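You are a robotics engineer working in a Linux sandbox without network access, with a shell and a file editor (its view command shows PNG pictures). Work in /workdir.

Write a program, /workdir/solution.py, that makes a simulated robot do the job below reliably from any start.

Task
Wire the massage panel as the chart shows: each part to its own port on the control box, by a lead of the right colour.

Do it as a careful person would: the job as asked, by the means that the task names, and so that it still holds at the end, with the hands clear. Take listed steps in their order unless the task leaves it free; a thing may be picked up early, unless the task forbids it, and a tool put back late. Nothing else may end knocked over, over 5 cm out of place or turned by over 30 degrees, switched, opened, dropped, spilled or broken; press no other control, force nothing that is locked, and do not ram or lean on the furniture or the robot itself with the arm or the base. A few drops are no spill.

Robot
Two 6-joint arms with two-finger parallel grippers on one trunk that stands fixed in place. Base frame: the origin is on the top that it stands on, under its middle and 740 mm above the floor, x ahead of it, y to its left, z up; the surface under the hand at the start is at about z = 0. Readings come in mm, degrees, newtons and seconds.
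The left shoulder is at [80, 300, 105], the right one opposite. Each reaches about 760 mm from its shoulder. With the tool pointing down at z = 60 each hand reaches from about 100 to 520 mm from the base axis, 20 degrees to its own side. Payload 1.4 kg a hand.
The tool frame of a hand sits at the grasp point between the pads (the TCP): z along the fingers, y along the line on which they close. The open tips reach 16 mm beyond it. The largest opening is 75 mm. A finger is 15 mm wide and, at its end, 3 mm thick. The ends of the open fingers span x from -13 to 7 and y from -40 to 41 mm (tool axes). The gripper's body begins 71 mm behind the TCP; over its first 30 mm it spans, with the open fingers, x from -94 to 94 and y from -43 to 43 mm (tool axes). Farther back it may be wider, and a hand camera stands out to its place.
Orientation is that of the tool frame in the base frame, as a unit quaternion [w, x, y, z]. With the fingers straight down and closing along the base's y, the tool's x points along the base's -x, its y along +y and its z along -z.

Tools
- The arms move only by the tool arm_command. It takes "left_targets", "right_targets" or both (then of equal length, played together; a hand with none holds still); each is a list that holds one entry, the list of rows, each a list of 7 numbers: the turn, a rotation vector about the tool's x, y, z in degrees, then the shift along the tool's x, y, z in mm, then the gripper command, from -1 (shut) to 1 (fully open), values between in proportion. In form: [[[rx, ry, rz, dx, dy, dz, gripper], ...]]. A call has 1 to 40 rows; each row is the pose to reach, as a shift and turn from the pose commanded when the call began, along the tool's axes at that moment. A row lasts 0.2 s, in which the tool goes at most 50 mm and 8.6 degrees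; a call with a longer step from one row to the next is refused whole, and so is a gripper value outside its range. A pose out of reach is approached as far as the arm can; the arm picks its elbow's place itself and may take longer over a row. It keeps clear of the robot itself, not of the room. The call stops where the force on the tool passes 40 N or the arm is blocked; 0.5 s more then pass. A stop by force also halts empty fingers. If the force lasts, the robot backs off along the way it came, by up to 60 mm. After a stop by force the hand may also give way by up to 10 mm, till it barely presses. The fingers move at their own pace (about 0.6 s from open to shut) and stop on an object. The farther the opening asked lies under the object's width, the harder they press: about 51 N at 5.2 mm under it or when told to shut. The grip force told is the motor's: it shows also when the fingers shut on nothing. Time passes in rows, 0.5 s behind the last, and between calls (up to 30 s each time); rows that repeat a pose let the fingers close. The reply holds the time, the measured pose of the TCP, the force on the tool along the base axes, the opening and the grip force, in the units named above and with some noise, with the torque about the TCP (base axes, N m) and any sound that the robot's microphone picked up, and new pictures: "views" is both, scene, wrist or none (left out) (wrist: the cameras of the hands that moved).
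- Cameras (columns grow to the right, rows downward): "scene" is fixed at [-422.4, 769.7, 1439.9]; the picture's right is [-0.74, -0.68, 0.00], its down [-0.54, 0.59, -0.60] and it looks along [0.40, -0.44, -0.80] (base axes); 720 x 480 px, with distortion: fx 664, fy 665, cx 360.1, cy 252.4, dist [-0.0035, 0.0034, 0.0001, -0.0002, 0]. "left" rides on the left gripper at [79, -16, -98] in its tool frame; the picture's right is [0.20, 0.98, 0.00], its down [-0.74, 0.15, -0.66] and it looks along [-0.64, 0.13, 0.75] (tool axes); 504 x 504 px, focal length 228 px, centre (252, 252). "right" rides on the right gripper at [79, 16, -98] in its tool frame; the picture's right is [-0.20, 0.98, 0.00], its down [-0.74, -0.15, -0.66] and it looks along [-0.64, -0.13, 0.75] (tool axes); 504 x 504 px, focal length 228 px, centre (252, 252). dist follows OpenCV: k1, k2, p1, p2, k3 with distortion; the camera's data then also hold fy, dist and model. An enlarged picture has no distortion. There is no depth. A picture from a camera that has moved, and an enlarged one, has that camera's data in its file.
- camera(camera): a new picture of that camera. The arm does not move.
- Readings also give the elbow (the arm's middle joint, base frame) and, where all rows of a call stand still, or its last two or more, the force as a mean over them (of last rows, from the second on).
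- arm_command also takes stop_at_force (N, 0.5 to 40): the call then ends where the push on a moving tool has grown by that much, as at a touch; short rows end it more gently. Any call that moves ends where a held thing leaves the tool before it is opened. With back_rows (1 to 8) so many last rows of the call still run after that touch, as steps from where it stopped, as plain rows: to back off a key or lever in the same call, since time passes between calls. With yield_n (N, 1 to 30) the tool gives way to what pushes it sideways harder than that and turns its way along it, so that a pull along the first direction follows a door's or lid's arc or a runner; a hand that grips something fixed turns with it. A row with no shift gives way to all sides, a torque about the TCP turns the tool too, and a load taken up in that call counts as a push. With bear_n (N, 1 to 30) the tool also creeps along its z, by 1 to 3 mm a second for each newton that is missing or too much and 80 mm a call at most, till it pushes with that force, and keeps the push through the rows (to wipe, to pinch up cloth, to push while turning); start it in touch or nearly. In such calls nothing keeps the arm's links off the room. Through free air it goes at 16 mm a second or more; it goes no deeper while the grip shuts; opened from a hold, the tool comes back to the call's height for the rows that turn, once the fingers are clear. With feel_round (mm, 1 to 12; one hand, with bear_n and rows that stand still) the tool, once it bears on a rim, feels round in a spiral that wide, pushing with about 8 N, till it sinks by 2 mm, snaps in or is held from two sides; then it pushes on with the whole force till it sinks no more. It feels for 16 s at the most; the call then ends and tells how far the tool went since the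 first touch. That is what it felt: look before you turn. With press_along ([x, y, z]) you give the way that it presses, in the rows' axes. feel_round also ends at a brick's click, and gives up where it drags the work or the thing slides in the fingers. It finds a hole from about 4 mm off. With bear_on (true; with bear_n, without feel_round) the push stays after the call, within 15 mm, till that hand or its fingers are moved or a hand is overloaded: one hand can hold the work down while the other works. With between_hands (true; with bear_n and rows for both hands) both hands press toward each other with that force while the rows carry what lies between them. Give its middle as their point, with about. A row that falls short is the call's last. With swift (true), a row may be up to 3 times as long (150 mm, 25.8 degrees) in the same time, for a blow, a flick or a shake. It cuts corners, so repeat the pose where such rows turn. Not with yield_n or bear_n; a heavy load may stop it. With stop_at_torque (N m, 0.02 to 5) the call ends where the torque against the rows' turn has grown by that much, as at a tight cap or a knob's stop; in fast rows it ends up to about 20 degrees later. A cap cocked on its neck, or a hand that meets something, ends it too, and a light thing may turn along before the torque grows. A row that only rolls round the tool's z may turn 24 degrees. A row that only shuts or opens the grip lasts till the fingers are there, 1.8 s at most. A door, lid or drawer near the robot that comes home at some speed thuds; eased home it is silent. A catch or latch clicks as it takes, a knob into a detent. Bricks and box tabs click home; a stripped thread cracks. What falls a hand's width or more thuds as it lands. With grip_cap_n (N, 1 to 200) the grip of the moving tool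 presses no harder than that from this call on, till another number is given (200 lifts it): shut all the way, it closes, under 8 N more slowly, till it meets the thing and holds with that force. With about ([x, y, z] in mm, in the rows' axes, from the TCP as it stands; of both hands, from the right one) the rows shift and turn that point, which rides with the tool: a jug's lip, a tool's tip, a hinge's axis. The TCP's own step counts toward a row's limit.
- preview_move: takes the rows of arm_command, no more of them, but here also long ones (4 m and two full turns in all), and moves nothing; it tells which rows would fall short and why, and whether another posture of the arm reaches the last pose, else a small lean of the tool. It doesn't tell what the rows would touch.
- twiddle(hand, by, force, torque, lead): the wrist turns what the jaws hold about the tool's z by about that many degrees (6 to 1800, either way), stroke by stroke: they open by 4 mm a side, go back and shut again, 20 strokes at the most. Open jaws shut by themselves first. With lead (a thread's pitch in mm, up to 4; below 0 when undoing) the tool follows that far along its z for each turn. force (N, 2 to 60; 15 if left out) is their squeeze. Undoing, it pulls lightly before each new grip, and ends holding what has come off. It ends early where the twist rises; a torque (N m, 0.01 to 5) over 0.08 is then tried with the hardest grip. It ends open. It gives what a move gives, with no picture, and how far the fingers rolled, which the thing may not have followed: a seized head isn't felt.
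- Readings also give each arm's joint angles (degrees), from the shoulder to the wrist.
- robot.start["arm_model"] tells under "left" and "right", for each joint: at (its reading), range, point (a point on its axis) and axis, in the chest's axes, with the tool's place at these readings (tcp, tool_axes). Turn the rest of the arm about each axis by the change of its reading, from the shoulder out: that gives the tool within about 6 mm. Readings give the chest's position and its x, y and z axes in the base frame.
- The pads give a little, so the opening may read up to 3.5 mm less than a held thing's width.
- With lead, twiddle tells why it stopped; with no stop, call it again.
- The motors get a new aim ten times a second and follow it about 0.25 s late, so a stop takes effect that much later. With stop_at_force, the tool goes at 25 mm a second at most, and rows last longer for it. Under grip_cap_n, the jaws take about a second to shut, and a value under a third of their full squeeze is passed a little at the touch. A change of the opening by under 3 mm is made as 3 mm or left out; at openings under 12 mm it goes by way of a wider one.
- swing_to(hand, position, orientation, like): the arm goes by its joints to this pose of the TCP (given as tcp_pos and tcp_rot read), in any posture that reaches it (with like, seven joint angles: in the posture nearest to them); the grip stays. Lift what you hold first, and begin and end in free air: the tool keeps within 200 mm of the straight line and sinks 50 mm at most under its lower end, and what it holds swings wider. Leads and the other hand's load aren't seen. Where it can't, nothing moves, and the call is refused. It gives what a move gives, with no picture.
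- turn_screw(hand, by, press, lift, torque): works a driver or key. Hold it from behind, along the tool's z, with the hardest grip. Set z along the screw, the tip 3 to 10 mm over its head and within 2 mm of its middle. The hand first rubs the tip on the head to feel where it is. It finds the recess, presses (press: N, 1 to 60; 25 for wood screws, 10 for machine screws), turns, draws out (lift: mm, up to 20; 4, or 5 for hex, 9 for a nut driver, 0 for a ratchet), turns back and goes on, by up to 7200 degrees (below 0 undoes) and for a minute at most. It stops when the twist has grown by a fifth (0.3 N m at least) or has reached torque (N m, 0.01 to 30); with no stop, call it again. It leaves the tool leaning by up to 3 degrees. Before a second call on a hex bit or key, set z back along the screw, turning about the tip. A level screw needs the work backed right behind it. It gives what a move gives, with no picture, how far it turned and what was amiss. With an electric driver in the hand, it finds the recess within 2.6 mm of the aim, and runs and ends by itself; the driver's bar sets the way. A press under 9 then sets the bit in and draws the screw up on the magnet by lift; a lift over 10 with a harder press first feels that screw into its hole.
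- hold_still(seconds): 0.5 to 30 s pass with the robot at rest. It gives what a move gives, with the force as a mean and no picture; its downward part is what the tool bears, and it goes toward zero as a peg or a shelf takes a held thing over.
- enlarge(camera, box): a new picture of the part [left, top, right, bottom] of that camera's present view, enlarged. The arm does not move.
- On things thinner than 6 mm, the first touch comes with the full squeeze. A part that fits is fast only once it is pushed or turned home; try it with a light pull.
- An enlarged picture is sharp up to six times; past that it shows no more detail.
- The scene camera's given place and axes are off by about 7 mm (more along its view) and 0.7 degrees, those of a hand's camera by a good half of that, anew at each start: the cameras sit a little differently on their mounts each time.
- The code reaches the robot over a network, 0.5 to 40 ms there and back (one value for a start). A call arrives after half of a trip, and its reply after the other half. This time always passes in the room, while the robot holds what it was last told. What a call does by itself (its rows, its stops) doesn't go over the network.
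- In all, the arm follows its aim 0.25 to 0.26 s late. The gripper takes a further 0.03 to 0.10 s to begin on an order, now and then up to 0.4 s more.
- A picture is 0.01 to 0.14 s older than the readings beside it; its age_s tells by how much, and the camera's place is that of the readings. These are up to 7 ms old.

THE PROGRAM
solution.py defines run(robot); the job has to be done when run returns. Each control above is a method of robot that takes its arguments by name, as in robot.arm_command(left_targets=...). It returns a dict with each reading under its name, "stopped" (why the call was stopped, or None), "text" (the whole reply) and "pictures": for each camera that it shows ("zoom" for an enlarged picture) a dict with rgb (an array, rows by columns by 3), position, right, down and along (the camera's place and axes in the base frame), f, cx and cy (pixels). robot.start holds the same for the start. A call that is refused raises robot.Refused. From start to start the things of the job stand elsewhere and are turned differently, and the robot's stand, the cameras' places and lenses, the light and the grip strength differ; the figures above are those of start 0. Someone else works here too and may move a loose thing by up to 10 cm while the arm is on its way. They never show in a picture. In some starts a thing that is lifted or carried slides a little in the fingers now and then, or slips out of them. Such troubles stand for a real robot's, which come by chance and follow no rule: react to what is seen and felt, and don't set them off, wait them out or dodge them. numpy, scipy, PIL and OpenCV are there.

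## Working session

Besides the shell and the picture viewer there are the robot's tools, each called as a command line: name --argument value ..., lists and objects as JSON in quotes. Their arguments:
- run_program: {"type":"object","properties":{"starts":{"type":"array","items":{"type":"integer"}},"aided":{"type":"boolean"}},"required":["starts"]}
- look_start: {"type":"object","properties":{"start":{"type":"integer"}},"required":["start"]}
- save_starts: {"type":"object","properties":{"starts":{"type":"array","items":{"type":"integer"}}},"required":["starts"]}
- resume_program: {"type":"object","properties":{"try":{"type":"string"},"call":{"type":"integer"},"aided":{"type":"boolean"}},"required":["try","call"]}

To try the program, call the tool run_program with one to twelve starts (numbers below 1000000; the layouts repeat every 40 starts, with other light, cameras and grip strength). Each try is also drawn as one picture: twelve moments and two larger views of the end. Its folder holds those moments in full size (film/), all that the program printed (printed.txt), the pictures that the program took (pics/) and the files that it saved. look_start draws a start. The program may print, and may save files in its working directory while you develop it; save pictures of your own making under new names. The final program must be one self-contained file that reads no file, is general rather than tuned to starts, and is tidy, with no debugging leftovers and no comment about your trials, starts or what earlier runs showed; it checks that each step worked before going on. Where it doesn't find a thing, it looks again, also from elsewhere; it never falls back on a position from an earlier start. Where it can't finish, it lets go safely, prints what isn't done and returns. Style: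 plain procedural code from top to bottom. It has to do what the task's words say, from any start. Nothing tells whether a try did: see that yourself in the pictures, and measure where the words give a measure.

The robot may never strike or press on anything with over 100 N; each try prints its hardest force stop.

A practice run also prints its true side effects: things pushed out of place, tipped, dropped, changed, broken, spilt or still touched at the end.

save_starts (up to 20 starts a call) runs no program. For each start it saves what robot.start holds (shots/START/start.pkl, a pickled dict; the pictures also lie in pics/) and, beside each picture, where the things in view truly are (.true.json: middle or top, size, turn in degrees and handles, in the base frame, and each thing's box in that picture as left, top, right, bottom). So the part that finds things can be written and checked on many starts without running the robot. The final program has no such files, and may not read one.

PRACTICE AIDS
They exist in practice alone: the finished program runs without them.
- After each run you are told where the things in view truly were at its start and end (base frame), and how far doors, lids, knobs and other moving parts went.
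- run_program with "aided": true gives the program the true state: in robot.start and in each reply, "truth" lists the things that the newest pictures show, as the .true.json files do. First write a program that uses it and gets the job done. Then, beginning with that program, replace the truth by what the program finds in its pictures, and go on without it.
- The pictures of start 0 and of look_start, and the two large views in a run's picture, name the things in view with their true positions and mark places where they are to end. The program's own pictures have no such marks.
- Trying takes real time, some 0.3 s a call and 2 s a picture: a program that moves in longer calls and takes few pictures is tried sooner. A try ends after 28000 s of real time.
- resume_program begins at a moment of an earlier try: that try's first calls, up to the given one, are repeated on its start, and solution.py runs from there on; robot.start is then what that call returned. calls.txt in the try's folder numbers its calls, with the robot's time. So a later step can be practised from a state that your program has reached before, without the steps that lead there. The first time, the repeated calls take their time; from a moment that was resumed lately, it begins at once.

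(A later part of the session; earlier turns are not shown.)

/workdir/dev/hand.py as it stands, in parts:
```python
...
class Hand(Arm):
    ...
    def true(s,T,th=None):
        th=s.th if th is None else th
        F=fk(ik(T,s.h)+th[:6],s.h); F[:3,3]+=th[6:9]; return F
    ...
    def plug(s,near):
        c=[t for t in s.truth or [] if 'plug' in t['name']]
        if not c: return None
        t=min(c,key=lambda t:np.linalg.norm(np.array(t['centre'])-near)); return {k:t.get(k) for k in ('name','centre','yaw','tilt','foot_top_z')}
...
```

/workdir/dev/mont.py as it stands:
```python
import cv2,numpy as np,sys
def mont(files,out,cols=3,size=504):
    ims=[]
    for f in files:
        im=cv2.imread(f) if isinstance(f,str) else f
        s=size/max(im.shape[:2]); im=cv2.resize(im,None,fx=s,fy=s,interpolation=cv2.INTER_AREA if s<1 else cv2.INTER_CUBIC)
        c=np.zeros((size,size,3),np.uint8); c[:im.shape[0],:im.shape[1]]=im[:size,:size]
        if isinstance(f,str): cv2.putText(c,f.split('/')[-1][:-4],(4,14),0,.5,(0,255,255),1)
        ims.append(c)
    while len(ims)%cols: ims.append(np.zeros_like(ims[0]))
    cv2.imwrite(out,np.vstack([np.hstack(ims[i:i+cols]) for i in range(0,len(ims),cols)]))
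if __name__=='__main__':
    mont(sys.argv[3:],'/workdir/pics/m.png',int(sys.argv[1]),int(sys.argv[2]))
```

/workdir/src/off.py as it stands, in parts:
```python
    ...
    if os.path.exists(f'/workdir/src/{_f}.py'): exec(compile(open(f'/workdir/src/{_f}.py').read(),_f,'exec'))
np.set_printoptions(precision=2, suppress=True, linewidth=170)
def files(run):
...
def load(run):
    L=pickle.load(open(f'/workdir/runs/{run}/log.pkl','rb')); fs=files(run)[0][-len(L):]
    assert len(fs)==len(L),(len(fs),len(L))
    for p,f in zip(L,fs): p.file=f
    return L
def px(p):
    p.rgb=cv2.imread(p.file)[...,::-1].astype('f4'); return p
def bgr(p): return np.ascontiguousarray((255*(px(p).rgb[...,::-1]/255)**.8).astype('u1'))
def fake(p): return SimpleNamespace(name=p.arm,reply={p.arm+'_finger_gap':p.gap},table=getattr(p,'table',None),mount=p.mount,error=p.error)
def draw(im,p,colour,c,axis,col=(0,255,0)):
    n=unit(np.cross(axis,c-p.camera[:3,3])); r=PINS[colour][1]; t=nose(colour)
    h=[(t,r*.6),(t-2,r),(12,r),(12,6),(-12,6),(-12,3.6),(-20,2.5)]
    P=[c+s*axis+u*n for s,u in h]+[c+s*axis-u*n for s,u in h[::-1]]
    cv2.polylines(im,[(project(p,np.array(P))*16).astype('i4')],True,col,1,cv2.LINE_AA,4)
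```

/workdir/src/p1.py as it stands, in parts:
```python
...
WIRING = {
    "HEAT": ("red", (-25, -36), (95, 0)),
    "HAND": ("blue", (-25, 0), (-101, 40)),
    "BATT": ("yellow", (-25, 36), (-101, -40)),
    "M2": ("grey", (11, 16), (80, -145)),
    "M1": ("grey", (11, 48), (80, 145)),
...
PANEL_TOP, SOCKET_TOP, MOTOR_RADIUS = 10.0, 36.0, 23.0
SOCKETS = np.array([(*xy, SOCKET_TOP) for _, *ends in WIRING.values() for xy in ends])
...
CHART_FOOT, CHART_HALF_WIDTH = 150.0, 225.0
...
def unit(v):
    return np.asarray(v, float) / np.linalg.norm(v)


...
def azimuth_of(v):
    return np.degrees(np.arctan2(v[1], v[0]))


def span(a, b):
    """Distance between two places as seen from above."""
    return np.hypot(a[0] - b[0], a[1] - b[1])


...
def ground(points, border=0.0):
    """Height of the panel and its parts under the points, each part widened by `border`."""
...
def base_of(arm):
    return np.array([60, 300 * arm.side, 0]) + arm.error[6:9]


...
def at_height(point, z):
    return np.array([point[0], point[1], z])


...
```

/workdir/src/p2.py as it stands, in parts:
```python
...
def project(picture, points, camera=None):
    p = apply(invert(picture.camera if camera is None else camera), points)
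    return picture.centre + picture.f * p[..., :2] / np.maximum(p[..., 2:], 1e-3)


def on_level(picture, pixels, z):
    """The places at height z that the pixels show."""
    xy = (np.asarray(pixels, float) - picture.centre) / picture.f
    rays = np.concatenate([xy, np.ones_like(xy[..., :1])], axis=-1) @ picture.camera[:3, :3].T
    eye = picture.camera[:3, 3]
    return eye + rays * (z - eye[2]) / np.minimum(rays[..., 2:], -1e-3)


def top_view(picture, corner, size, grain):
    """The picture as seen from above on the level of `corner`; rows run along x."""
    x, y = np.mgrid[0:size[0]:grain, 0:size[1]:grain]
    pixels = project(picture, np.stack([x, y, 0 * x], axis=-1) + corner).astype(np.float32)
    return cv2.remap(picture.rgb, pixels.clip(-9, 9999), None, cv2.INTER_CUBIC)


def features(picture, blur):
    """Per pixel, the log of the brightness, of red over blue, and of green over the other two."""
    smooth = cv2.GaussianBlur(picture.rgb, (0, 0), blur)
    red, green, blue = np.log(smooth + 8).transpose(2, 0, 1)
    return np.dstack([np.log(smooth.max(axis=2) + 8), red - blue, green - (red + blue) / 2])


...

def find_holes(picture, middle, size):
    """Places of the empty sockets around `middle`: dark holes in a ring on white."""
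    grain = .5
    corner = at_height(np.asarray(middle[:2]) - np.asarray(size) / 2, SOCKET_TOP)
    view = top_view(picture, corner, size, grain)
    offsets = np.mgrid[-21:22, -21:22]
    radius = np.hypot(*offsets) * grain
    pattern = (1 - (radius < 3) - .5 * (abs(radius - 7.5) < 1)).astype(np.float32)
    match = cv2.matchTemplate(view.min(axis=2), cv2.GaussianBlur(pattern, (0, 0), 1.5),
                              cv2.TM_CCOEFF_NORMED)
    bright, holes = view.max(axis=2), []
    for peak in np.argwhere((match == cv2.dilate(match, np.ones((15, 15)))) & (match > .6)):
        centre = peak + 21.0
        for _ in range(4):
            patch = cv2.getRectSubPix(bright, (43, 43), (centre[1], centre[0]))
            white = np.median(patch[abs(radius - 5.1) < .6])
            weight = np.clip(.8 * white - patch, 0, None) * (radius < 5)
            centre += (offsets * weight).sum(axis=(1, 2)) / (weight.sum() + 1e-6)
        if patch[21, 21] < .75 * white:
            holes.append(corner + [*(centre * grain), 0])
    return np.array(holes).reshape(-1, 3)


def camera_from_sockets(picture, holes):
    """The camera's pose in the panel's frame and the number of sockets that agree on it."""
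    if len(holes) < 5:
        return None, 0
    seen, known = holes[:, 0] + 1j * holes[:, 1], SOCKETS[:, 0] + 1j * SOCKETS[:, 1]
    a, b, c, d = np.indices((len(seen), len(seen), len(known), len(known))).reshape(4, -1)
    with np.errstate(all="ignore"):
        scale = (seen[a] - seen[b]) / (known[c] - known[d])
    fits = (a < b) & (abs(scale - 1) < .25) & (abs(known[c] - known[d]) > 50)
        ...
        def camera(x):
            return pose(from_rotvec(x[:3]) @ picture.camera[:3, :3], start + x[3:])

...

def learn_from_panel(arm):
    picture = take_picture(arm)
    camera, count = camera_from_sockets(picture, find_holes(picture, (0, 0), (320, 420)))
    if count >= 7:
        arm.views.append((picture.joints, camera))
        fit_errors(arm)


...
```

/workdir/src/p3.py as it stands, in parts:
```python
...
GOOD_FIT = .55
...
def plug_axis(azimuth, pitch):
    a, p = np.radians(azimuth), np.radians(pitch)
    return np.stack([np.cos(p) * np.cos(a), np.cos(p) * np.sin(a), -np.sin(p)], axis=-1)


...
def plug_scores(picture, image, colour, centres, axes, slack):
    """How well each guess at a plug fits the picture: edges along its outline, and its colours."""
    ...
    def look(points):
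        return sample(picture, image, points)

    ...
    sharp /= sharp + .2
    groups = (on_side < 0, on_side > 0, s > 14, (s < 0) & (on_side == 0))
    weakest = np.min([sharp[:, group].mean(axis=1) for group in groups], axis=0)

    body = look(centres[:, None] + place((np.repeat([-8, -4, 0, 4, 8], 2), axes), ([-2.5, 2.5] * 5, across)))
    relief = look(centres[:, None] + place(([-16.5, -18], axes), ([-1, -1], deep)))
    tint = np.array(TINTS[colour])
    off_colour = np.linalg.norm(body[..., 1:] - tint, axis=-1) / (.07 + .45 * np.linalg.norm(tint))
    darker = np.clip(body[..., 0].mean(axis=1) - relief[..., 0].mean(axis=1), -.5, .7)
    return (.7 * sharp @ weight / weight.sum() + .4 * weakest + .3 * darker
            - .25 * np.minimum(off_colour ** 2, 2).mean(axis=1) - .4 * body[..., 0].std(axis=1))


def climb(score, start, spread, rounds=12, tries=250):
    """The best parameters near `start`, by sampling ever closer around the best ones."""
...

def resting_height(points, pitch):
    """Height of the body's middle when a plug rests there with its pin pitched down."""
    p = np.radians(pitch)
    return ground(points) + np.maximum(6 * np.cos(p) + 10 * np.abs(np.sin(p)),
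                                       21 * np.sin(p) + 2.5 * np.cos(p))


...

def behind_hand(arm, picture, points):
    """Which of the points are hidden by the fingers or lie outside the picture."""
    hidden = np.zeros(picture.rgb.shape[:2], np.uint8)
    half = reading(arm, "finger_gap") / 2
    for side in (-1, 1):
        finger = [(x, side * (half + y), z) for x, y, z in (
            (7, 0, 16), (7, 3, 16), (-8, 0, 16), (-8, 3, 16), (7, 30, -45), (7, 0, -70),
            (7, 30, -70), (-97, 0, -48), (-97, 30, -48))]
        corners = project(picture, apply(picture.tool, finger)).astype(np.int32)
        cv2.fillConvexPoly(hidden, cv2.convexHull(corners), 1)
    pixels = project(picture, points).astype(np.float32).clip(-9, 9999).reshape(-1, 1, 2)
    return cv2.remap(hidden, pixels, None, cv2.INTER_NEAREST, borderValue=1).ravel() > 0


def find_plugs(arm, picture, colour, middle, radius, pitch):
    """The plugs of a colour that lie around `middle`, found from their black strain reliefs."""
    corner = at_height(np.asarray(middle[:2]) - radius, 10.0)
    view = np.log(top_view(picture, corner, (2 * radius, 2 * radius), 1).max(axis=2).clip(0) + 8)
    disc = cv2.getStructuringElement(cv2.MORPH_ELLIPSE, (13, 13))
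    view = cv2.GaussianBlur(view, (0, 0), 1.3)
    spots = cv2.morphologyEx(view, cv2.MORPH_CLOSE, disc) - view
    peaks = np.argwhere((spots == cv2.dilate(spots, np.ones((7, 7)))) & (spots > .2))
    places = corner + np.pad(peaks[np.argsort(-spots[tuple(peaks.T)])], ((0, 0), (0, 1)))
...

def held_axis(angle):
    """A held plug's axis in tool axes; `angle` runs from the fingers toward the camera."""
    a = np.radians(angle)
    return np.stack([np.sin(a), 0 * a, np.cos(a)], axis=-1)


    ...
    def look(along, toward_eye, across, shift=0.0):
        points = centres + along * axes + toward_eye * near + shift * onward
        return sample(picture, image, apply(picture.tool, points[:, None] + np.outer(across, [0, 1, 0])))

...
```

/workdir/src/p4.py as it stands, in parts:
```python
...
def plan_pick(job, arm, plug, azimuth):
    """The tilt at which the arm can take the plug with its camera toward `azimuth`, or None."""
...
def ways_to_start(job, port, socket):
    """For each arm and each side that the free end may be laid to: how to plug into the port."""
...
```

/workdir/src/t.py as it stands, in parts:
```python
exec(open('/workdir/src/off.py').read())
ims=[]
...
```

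```bash
cd /workdir; cat > src/lay.py <<'E'
exec(open('/workdir/src/off.py').read())
import json,re
def layout(s):
    T={}
    for f in glob.glob(f'/workdir/shots/{s}/pics/*.true.json'):
        d=json.load(open(f)); d=d if isinstance(d,list) else d.get('things',d)
        for t in d:
            c=t.get('centre') or t.get('middle')
            if 'plug' in t['name'] or 'lead' in t['name']: T[(t['name'].split()[0],t['name'].split()[1],c[0],c[1])]=t
    L=[k for k in T if k[1]=='lead']; g=[k for k in L if k[0]=='grey' and k[2] in(356,391)]
    ref=[k for k in g if any(abs(abs(k[3]-j[3])-440)<2 for j in g)] or g
    cy={253:33,288:68,218:-3,606:386}[[int(k[3]) for k in g if int(k[3]) in(253,288,218,606)][0]]; cx=416 if cy in(68,-3) else 381
    P=[k for k in T if k[1]=='plug']; out=[]
    for l in L:
        ps=[p for p in P if p[0]==l[0] and abs(span(p[2:],l[2:])-144)<4]
        best=None
        for p in ps:
            q=2*np.array(l[2:])-p[2:]
            e=min([span(q,r[2:]) for r in P if r[0]==l[0]]+[6])
            if best is None or e<best[0]: best=(e,np.array(p[2:],float),q)
        if best: out.append((l[0],[SimpleNamespace(centre=np.r_[a-[cx,cy],6],azimuth=azimuth_of(a-b)%360,pitch=0) for a,b in(best[1:],best[:0:-1])]))
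    return (cx,cy),out
def fakejob(c):
    arms=[SimpleNamespace(name=n,side=s,error=np.r_[np.zeros(6),-c[0],-c[1],np.zeros(7)]) for n,s in(('left',1),('right',-1))]
    return SimpleNamespace(arms=[a for a in arms if span(base_of(a),(0,0))<600],seated=[])
if __name__=='__main__':
    seen=set()
    for s in range(30):
        c,L=layout(s); job=fakejob(c)
        if c not in seen:
            seen.add(c); print('PANEL',c)
            for name,(col,port,sock) in WIRING.items():
                print('  ',name,[(w.arm.name[0],w.side,w.azimuth,w.tilt,int(w.cost)) for w in ways_to_start(job,at_height(port,36),at_height(sock,36))])
        print(s,c,' | '.join(col[0]+':'+','.join(f"({p.centre[0]:.0f},{p.centre[1]:.0f})@{p.azimuth:.0f}"+''.join(a.name[0].upper()+str(plan_pick(job,a,p,p.azimuth)) for a in job.arms if plan_pick(job,a,p,p.azimuth) is not None) for p in ps if p.centre[0]<-20) for col,ps in L))
E
python3 src/lay.py
```

```text
PANEL (381, 33)
   HEAT [('r', 1, -90, 17, 136), ('l', 1, -120, 17, 166), ('l', -1, 90, 17, 204), ('r', -1, 120, 17, 234)]
   HAND [('r', 1, -90, 17, 88), ('l', 1, -110, 17, 108), ('l', -1, 90, 17, 125), ('r', -1, 130, 17, 165)]
   BATT [('l', -1, 90, 17, 72), ('r', -1, 150, 17, 132), ('r', 1, -90, 17, 143), ('l', 1, -110, 17, 163)]
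   M2 [('l', -1, 90, 17, 39), ('r', -1, 150, 17, 99), ('r', 1, -90, 17, 272), ('l', 1, -110, 17, 292)]
   M1 [('r', 1, -90, 17, 71), ('l', 1, -100, 17, 81), ('l', -1, 90, 17, 268), ('r', -1, 180, 17, 358)]
   M3 [('r', 1, -90, 17, 49), ('l', 1, -120, 17, 79), ('l', -1, 90, 17, 239), ('r', -1, 140, 17, 289)]
   M4 [('l', -1, 90, 17, 68), ('r', -1, 120, 17, 98), ('r', 1, -90, 17, 170), ('l', 1, -140, 17, 220)]
0 (381, 33) g:(-169,220)@180L-15 | g:(-169,-220)@180L20R-15 | g:(-204,297)@190L-15 | g:(-222,-329)@178R-15 | r:(-169,258)@180L-15 | b:(-145,-259)@178R-15
1 (381, 33) g:(-169,220)@180L-15 | g:(-169,-220)@180L20R-15 | g:(-86,308)@182L-15 | g:(-158,-288)@160R-15 | r:(-187,259)@179L-15
PANEL (416, 68)
   HEAT [('l', 1, -110, 17, 166), ('l', -1, 90, 17, 222)]
   HAND [('l', 1, -110, 17, 108), ('l', -1, 90, 17, 130)]
   BATT [('l', -1, 90, 17, 72), ('l', 1, -100, 17, 153)]
   M2 [('l', -1, 90, 17, 49), ('l', 1, -110, 17, 292)]
   M1 [('l', 1, -100, 17, 81)]
   M3 [('l', 1, -120, 17, 79), ('l', -1, 90, 17, 260)]
   M4 [('l', -1, 90, 17, 68), ('l', 1, -130, 17, 205)]
2 (416, 68) g:(-168,220)@180L-15 | g:(-169,-220)@180L5R-15 | g:(-211,310)@179L-15 | g:(-211,-326)@181R-15 | r:(-168,258)@180L-15 | b:(-168,-271)@183R-15
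PANEL (416, -3)
   HEAT [('r', 1, -90, 17, 163), ('l', -1, 90, 17, 209), ('l', 1, -150, 17, 223), ('r', -1, 110, 17, 229)]
   HAND [('r', 1, -90, 17, 88), ('l', -1, 90, 17, 125), ('l', 1, -130, 17, 128), ('r', -1, 130, 17, 165)]
   BATT [('l', -1, 90, 17, 72), ('r', -1, 150, 17, 132), ('r', 1, -90, 17, 143), ('l', 1, -110, 17, 163)]
   M2 [('l', -1, 90, 17, 44), ('r', -1, 150, 17, 104), ('r', 1, -90, 17, 294), ('l', 1, -140, 17, 344)]
   M1 [('r', 1, -90, 17, 71), ('l', 1, -120, 17, 101), ('l', -1, 90, 17, 263), ('r', -1, 170, 17, 343)]
   M3 [('r', 1, -90, 17, 49), ('l', 1, -150, 17, 109), ('l', -1, 90, 17, 232), ('r', -1, 130, 17, 272)]
   M4 [('l', -1, 100, 17, 78), ('r', -1, 120, 17, 98), ('r', 1, -90, 17, 196), ('l', 1, -180, 17, 286)]
3 (416, -3) g:(-169,222)@180L-15 | g:(-168,-220)@180R-15 | g:(-116,359)@167L-15 | g:(-186,-298)@178R-15 | r:(-168,259)@180L-15 | b:(-171,-258)@180R-15
4 (381, 33) g:(-169,220)@180L-15 | g:(-169,-220)@180L20R-15 | g:(-89,323)@178L-15 | g:(-188,-304)@181R-15 | r:(-198,259)@193L-15 | b:(-160,-267)@182R-15
5 (381, 33) g:(-169,220)@180L-15 | g:(-169,-220)@180L20R-15 | g:(-167,319)@174L-15 | g:(-215,-327)@184R-15 | r:(-192,238)@201L-15
6 (416, 68) g:(-168,220)@180L-15 | g:(-168,-220)@180L5R-15 | g:(-219,295)@181L-15 | g:(-178,-318)@176R-15 | r:(-168,258)@180L-15
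7 (416, 68) g:(-168,220)@180L-15 | g:(-168,-220)@180L5R-15 | g:(-239,328)@182L-15 | g:(-140,-340)@192R-15 | r:(-168,258)@180L-15 | b:(-171,-258)@180R-15
8 (381, 33) g:(-169,220)@180L-15 | g:(-169,-220)@180L20R-15 | g:(-76,325)@182L-15 | g:(-207,-347)@187R-15 | r:(-187,262)@194L-15 | b:(-171,-258)@180R-15
9 (416, 68) g:(-168,220)@180L-15 | g:(-168,-220)@180L5R-15 | g:(-171,321)@178L-15 | g:(-214,-280)@166L25R-15 | r:(-168,258)@180L-15 | b:(-156,-264)@176R-15
10 (381, 33) g:(-169,220)@180L-15 | g:(-169,-220)@180L20R-15 | g:(-212,334)@182L-15 | g:(-223,-300)@168R-15 | r:(-179,249)@183L-15 | b:(-184,-253)@178R-15
11 (381, 33) g:(-169,220)@180L-15 | g:(-169,-220)@180L20R-15 | g:(-137,308)@189L-15 | g:(-176,-293)@161R-15 | r:(-169,258)@180L-15 | b:(-185,-249)@178R-15
12 (381, 33) g:(-169,220)@180L-15 | g:(-169,-220)@180L20R-15 | g:(-129,361)@167L-15 | g:(-159,-337)@188R-15 | r:(-232,258)@195L-15
13 (381, 33) g:(-169,220)@180L-15 | g:(-169,-220)@180L20R-15 | g:(-226,362)@166L-15 | g:(-126,-302)@188R-15 | r:(-169,258)@180L-15 | b:(-206,-250)@172R-15
14 (381, 33) g:(-169,220)@180L-15 | g:(-169,-220)@180L20R-15 | g:(-146,354)@174L-15 | g:(-201,-287)@171R-15 | r:(-169,258)@180L-15
15 (416, 68) g:(-168,220)@180L-15 | g:(-168,-220)@180L5R-15 | g:(-240,278)@191L-15 | g:(-200,-333)@178R-15 | r:(-168,258)@180L-15
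16 (381, 33) g:(-169,220)@180L-15 | g:(-169,-220)@180L20R-15 | g:(-203,266)@195L-15 | g:(-172,-343)@185R-15 | r:(-169,258)@180L-15 | b:(-196,-257)@160R-15
17 (381, 33) g:(-169,220)@180L-15 | g:(-169,-220)@180L20R-15 | g:(-126,308)@188L-15 | g:(-123,-316)@174R-15 | r:(-169,258)@180L-15 | b:(-171,-273)@182R-15
18 (381, 33) g:(-169,220)@180L-15 | g:(-169,-220)@180L20R-15 | g:(-124,304)@192L-15 | g:(-184,-285)@167R-15 | r:(-169,258)@180L-15
PANEL (381, 386)
   HEAT [('l', -1, 90, 17, 167)]
   HAND [('l', -1, 90, 17, 125)]
   BATT [('l', -1, 90, 17, 72)]
   M2 [('l', -1, 90, 17, 44)]
   M1 [('l', -1, 90, 17, 187)]
   M3 [('l', -1, 90, 17, 186)]
   M4 [('l', -1, 90, 17, 68), ('l', 1, -90, 17, 155)]
19 (381, 386) g:(-169,220)@180L-15 | g:(-160,-227)@182L-15 | g:(-145,302)@175L-15 | g:(-88,-345)@192L-15 | r:(-169,258)@180L-15
20 (381, 33) g:(-169,220)@180L-15 | g:(-169,-220)@180L20R-15 | g:(-137,337)@167L-15 | g:(-214,-313)@176R-15 | r:(-169,258)@180L-15
21 (381, 33) g:(-169,220)@180L-15 | g:(-169,-220)@180L20R-15 | g:(-233,332)@178L-15 | g:(-183,-368)@190R-15 | r:(-185,250)@180L-15 | b:(-154,-260)@177R-15
22 (381, 33) g:(-169,220)@180L-15 | g:(-169,-220)@180L20R-15 | g:(-126,313)@172L-15 | g:(-233,-299)@171R-15 | r:(-169,258)@180L-15 | b:(-152,-264)@164R-15
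23 (381, 386) g:(-169,220)@180L-15 | g:(-169,-220)@180L-15 | g:(-227,336)@173L-15 | g:(-258,-324)@178L-15 | r:(-181,264)@181L-15
24 (416, 68) g:(-168,220)@180L-15 | g:(-168,-220)@180L5R-15 | g:(-167,313)@178L-15 | g:(-128,-305)@188R-15 | r:(-168,258)@180L-15
25 (416, 68) g:(-168,220)@180L-15 | g:(-168,-220)@180L5R-15 | g:(-239,302)@182L-15 | g:(-141,-322)@180R-15 | r:(-179,247)@184L-15
26 (381, 33) g:(-169,220)@180L-15 | g:(-169,-220)@180L20R-15 | g:(-137,313)@188L-15 | g:(-183,-340)@190R-15 | r:(-182,259)@181L-15
27 (381, 33) g:(-169,220)@180L-15 | g:(-169,-220)@180L20R-15 | g:(-170,307)@187L-15 | g:(-120,-301)@176R-15 | r:(-189,272)@177L-15 | b:(-183,-258)@181R-15
28 (381, 33) g:(-169,220)@180L-15 | g:(-169,-220)@180L20R-15 | g:(-132,353)@169L-15 | g:(-215,-344)@189R-15 | r:(-169,258)@180L-15 | b:(-166,-265)@182R-15
29 (381, 33) g:(-169,220)@180L-15 | g:(-169,-220)@180L20R-15 | g:(-235,298)@190L-15 | g:(-213,-275)@169R-15 | r:(-182,259)@180L-15 | b:(-160,-240)@173R-15
```

```bash
cd /workdir; python3 - <<'E'
import cv2,numpy as np,glob
fs=['runs/022_start14/pics/'+n for n in('104_zoom.png','108_zoom.png','101_zoom.png','159_zoom.png')]
ims=[cv2.imread(f) for f in fs]; print([i.shape for i in ims])
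ims=[(255*(cv2.resize(i,(780,600))/255.)**.7).astype('u1') for i in ims if i.shape[0]!=504 or i.shape[1]!=504]
cv2.imwrite('pics/m.png',np.hstack(ims[:2]))
E
```

```text
[(482, 720, 3), (482, 720, 3), (504, 504, 3), (504, 504, 3)]
```

View /workdir/pics/m.png

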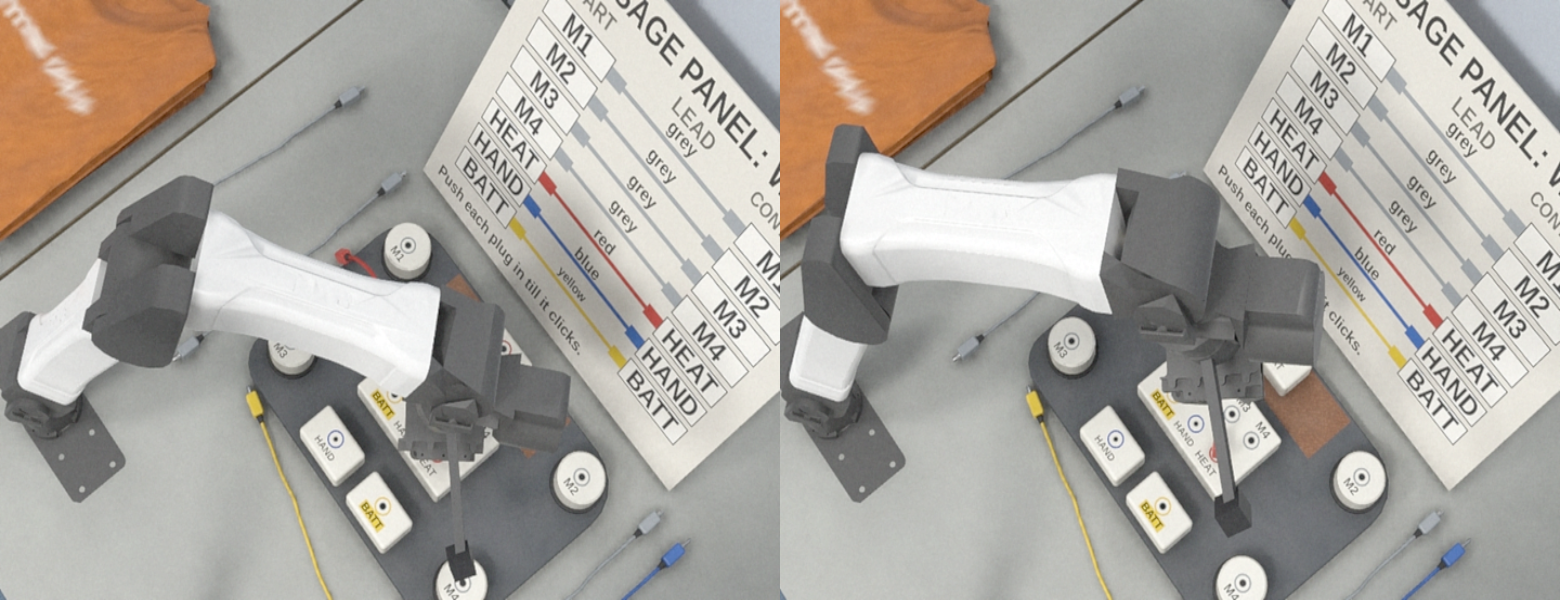

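```bash
cd /workdir/src; cp -r /workdir/src /workdir/dev/src_022; python3 - <<'E'
s=open('p2.py').read()
a=s.index("def find_holes"); b=s.index("def camera_from_sockets")
s=s[:a]+'''def find_holes(picture, middle, size, radius=10.5):
    """Places of the empty sockets around `middle`: dark holes in a ring on white.

    Only what lies within `radius` of a hole counts, so a small one copes with covered rings.
    """
    grain = .5
    corner = at_height(np.asarray(middle[:2]) - np.asarray(size) / 2, SOCKET_TOP)
    view = top_view(picture, corner, size, grain)
    half = int(radius / grain)
    offsets = np.mgrid[-half:half + 1, -half:half + 1]
    out = np.hypot(*offsets) * grain
    pattern = (1 - (out < 2.6) - .5 * (abs(out - 7.5) < 1)).astype(np.float32)
    match = cv2.matchTemplate(view.min(axis=2), cv2.GaussianBlur(pattern, (0, 0), 1.5),
                              cv2.TM_CCOEFF_NORMED)
    bright, holes = view.max(axis=2), []
    for peak in np.argwhere((match == cv2.dilate(match, np.ones((15, 15)))) & (match > .6)):
        centre = peak + float(half)
        for _ in range(4):
            patch = cv2.getRectSubPix(bright, out.shape, (centre[1], centre[0]))
            white = np.median(patch[abs(out - 5.1) < .6])
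            weight = np.clip(.8 * white - patch, 0, None) * (out < 4.6)
            centre += (offsets * weight).sum(axis=(1, 2)) / (weight.sum() + 1e-6)
        if patch[half, half] < .75 * white and np.percentile(patch[abs(out - 4.8) < .4], 8) > .7 * white:
            holes.append(corner + [*(centre * grain), 0])
    return np.array(holes).reshape(-1, 3)


def socket_in_view(picture, socket):
    """Where the picture shows a socket: by its own hole, or by those around it if it is hidden."""
    holes = find_holes(picture, socket, (120, 120), 5)
    shifts = holes[:, None] - SOCKETS
    found, which = np.nonzero(np.linalg.norm(shifts, axis=2) < 7)
    note('  holes',[(SOCKETS[w]-socket)[:2] for w in which],shifts[found,which][:,:2])
    weights = 1 / (np.linalg.norm(SOCKETS[which] - socket, axis=1) + 10) ** 2
    return socket + weights @ shifts[found, which] / (weights.sum() + 1e-6)


'''+s[b:]
open('p2.py','w').write(s)

s=open('p3.py').read()
s=s.replace('''    darker = np.clip(body[..., 0].mean(axis=1) - relief[..., 0].mean(axis=1), -.5, .7)
    return (.7 * sharp @ weight / weight.sum() + .4 * weakest + .3 * darker
''','''    pin = look(centres[:, None] + place(([16, 17.5, 19], axes)))
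    over_relief = [np.clip(part[..., 0].mean(axis=1) - relief[..., 0].mean(axis=1), -.6, .7)
                   for part in (body, pin)]
    return (.7 * sharp @ weight / weight.sum() + .4 * weakest + .15 * sum(over_relief)
''')
a=s.index("def resting_height"); b=s.index("def behind_hand")
s=s[:a]+'''def resting_height(centres, azimuth, pitch):
    """Height of the body's middle when a plug rests there with its pin pitched down."""
    p = np.radians(pitch)
    tips = centres + 20 * plug_axis(azimuth, pitch)
    return np.maximum(ground(centres) + 6 * np.cos(p) + 9 * np.abs(np.sin(p)),
                      ground(tips) + 21 * np.sin(p) + 2.5 * np.cos(p))


def fit_lying_plug(picture, image, colour, centre, azimuth, pitch):
    eye = picture.camera[:3, 3]
    sight = (centre - eye) / (eye - centre)[2]

    def centres(x):
        return centre + x[:, :3] * [1, 1, 0] - x[:, 2:3] * sight

    def score(x):
        afloat = centres(x)[:, 2] - resting_height(centres(x), x[:, 3], x[:, 4])
        fit = plug_scores(picture, image, colour, centres(x), plug_axis(x[:, 3], x[:, 4]), .9)
        return (fit - .015 * np.log1p((afloat / 2) ** 2) - .0005 * np.minimum(afloat, 0) ** 2
                - .012 * ((x[:, 4] - pitch) / 12) ** 2)

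    x, fit = climb(score, [0, 0, 0, azimuth, pitch], [1.2, 1.2, 2.4, 5, 5])
    return SimpleNamespace(colour=colour, centre=centres(x[None])[0], azimuth=x[3] % 360,
                           pitch=x[4], fit=fit, eye=eye)


def triangulate(old, new):
    """Correct a plug's height and pitch with an earlier sight of it from another side."""
    rays = [unit(plug.centre - plug.eye) for plug in (old, new)]
    axes = [plug_axis(plug.azimuth, plug.pitch) for plug in (old, new)]
    across = [unit(np.cross(ray, axis)) for ray, axis in zip(rays, axes)]
    if abs(np.cross(*rays) @ (old.centre - new.centre)) > 5 * np.linalg.norm(np.cross(*rays)):
        return new

    def placed(x):
        return new.centre + x[0] * rays[1], x[1], x[2]

    def residual(x):
        centre, azimuth, pitch = placed(x)
        axis = plug_axis(azimuth, pitch)
        afloat = centre[2] - resting_height(centre, azimuth, pitch)
        return [*np.cross(rays[0], centre - old.centre) / 1.2, axis @ across[0] / .04,
                axis @ across[1] / .03, (pitch - new.pitch) / 20, x[0] / 15, np.tanh(afloat / 4) * 2.5]

    centre, azimuth, pitch = placed(least_squares(residual, [0, new.azimuth, new.pitch]).x)
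    return SimpleNamespace(**{**vars(new), "centre": centre, "azimuth": azimuth % 360, "pitch": pitch})


'''+s[b:]
a=s.index("def find_plugs"); b=s.index("def held_axis")
s=s[:a]+'''def find_plugs(arm, picture, colour, middle, radius, pitches):
    """The plugs of a colour that lie around `middle`, found from their black strain reliefs."""
    corner = at_height(np.asarray(middle[:2]) - radius, 15.0)
    view = np.log(top_view(picture, corner, (2 * radius, 2 * radius), 1).max(axis=2).clip(0) + 8)
    disc = cv2.getStructuringElement(cv2.MORPH_ELLIPSE, (13, 13))
    view = cv2.GaussianBlur(view, (0, 0), 1.3)
    spots = cv2.morphologyEx(view, cv2.MORPH_CLOSE, disc) - view
    peaks = np.argwhere((spots == cv2.dilate(spots, np.ones((7, 7)))) & (spots > .2))
    places = corner + np.pad(peaks[np.argsort(-spots[tuple(peaks.T)])], ((0, 0), (0, 1)))
    places = places[(places[:, 0] < CHART_FOOT) | (abs(places[:, 1]) > CHART_HALF_WIDTH + 60)]
    if not len(places):
        return []
    places = places[~behind_hand(arm, picture, places)][:80]

    per_mm = picture.f / np.linalg.norm(picture.camera[:3, 3] - middle)
    coarse, fine = (features(picture, max(mm * per_mm, .5)) - arm.table for mm in (1.2, .6))
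    azimuths, pitch, length = (a.ravel() for a in np.meshgrid(np.arange(0, 360, 7.5), pitches, [15.5, 18]))
    axes, guesses = plug_axis(azimuths, pitch), []
    for place in places:
        pixel = project(picture, place)
        floor = ground(on_level(picture, pixel, ground(place) + 8))
        centres = on_level(picture, pixel, floor + 6 + .55 * pitch[:, None]) + length[:, None] * axes
        scores = plug_scores(picture, coarse, colour, centres, axes, 1.6)
        best = scores.argmax()
        guesses.append((scores[best], centres[best], azimuths[best], pitch[best]))
    guesses = [guess for guess in sorted(guesses, key=lambda guess: -guess[0])[:8] if guess[0] > .25]
    plugs = sorted((fit_lying_plug(picture, fine, colour, *guess[1:]) for guess in guesses),
                   key=lambda plug: -plug.fit)
    return [plug for i, plug in enumerate(plugs)
            if plug.fit > GOOD_FIT and not behind_hand(arm, picture, plug.centre)[0]
            and all(span(plug.centre, better.centre) > 14 for better in plugs[:i])]


'''+s[b:]
open('p3.py','w').write(s)
s=open('off.py').read()
s=s.replace("np.set_printoptions","def note(*a): pass\nnp.set_printoptions",1); open('off.py','w').write(s)
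E
cat > t.py <<'E'
exec(open('/workdir/src/off.py').read())
import time
def note(*a): print(*[np.round(x,1).tolist() if not isinstance(x,str) else x for x in a])
L=load('022_start14'); ims=[]; prev=None
for p in L:
    if p.by=='insert':
        sock={79:(-25,-36),129:(95,0)}.get(p.call,(-25,0)); print(p.call,socket_in_view(px(p),at_height(sock,36))-at_height(sock,36))
    if p.tag=='learn_from_panel': print(p.call,len(find_holes(px(p),(0,0),(320,420))),camera_from_sockets(p,find_holes(p,(0,0),(320,420)))[1],end='; ')
    if hasattr(p,'found'):
        c,m,r,pi,_=p.found; im=bgr(p); t0=time.time()
        F=find_plugs(fake(p),p,c,m,r,(5,25,50) if pi>5 else (0,)); G=find_plugs(fake(p),p,'grey',m,r,(5,25,50) if pi>5 else (0,))
        print(p.call,'%.1fs'%(time.time()-t0),[(q.colour,q.centre.round(1).tolist(),round(q.azimuth),round(q.pitch),round(q.fit,2)) for q in F+G])
        if prev is not None and F and span(prev.centre,F[0].centre)<30:
            q=triangulate(prev,F[0]); print('    tri',q.centre,q.azimuth,q.pitch)
        prev=F[0] if F else None
        for q in F+G: draw(im,p,q.colour,q.centre,plug_axis(q.azimuth,q.pitch))
        ims.append(im)
mont(ims,'/workdir/pics/m.png',4,380)
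E
python3 t.py
```

```text
5 13 13; 7 11 11; 9 12 12; 11 10 10; 13 12 12; 15 11 11; 17 12 12; 25 13 13; 27 12 12; 29 11 11; 31 10 10; 33 13 13; 35 10 10; 37 11 11; 47 1.1s [('red', [-170.8, 258.4, 6.6], 182, -5, np.float64(0.87)), ('grey', [-171.1, 220.9, 6.7], 180, -7, np.float64(0.78)), ('grey', [-148.6, 354.2, 6.9], 176, -8, np.float64(0.6))]
50 0.4s [('red', [-172.1, 259.0, 6.3], 178, -4, np.float64(0.93)), ('grey', [-171.8, 220.4, 4.9], 178, 0, np.float64(0.74))]
    tri [-172.51  258.77    8.63] 180.58276666087613 -17.029771124234536
  holes [[0.0, 0.0], [0.0, 36.0], [36.0, -12.0], [36.0, 20.0]] [[1.1, 1.3], [1.0, 1.5], [1.3, 1.2], [1.3, 1.4]]
79 [1.07 1.26 0.  ]
94 1.5s [('red', [19.1, 184.9, 14.7], 95, 36, np.float64(0.92)), ('grey', [105.3, 228.1, 8.3], 355, 10, np.float64(0.58))]
97 0.7s [('red', [19.7, 187.4, 20.0], 86, 66, np.float64(0.88))]
    tri [ 20.49 186.35  16.08] 95.14051485409298 44.55487993234675
100 0.7s [('red', [21.3, 188.4, 18.9], 111, 55, np.float64(0.86))]
    tri [ 21.1  188.87  17.59] 103.32743239218152 38.882785545461616
103 0.7s [('red', [20.5, 187.0, 27.3], 310, 46, np.float64(0.73))]
    tri [ 20.89 186.12  24.91] 243.16211827150235 78.0321784419781
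  holes [[0.0, 0.0]] [[0.3, 0.3]]
129 [0.28 0.28 0.  ]
144 0.7s [('blue', [-171.6, -260.2, 6.1], 179, -2, np.float64(0.79)), ('grey', [-202.7, -288.6, 6.8], 172, -8, np.float64(0.76)), ('grey', [-171.3, -223.4, 6.2], 184, -3, np.float64(0.67))]
147 0.4s [('blue', [-170.9, -258.7, 6.2], 181, -3, np.float64(0.91)), ('grey', [-202.2, -287.5, 5.8], 173, 3, np.float64(0.79)), ('grey', [-171.1, -221.1, 5.2], 184, 0, np.float64(0.71))]
    tri [-170.78 -258.7     5.74] 180.2548759568316 -4.0602238703814395
  holes [[0.0, 0.0], [36.0, -16.0], [36.0, 16.0]] [[0.7, 1.1], [0.8, 0.9], [0.9, 1.1]]
173 [0.72 1.08 0.  ]
  holes [[0.0, 0.0], [36.0, 16.0], [36.0, -16.0]] [[-0.8, 2.3], [-0.7, 2.5], [-0.7, 2.3]]
183 [-0.83  2.35  0.  ]
  holes [[36.0, -16.0], [36.0, 16.0]] [[-0.8, 2.9], [-0.8, 3.1]]
193 [-0.78  3.01  0.  ]
```

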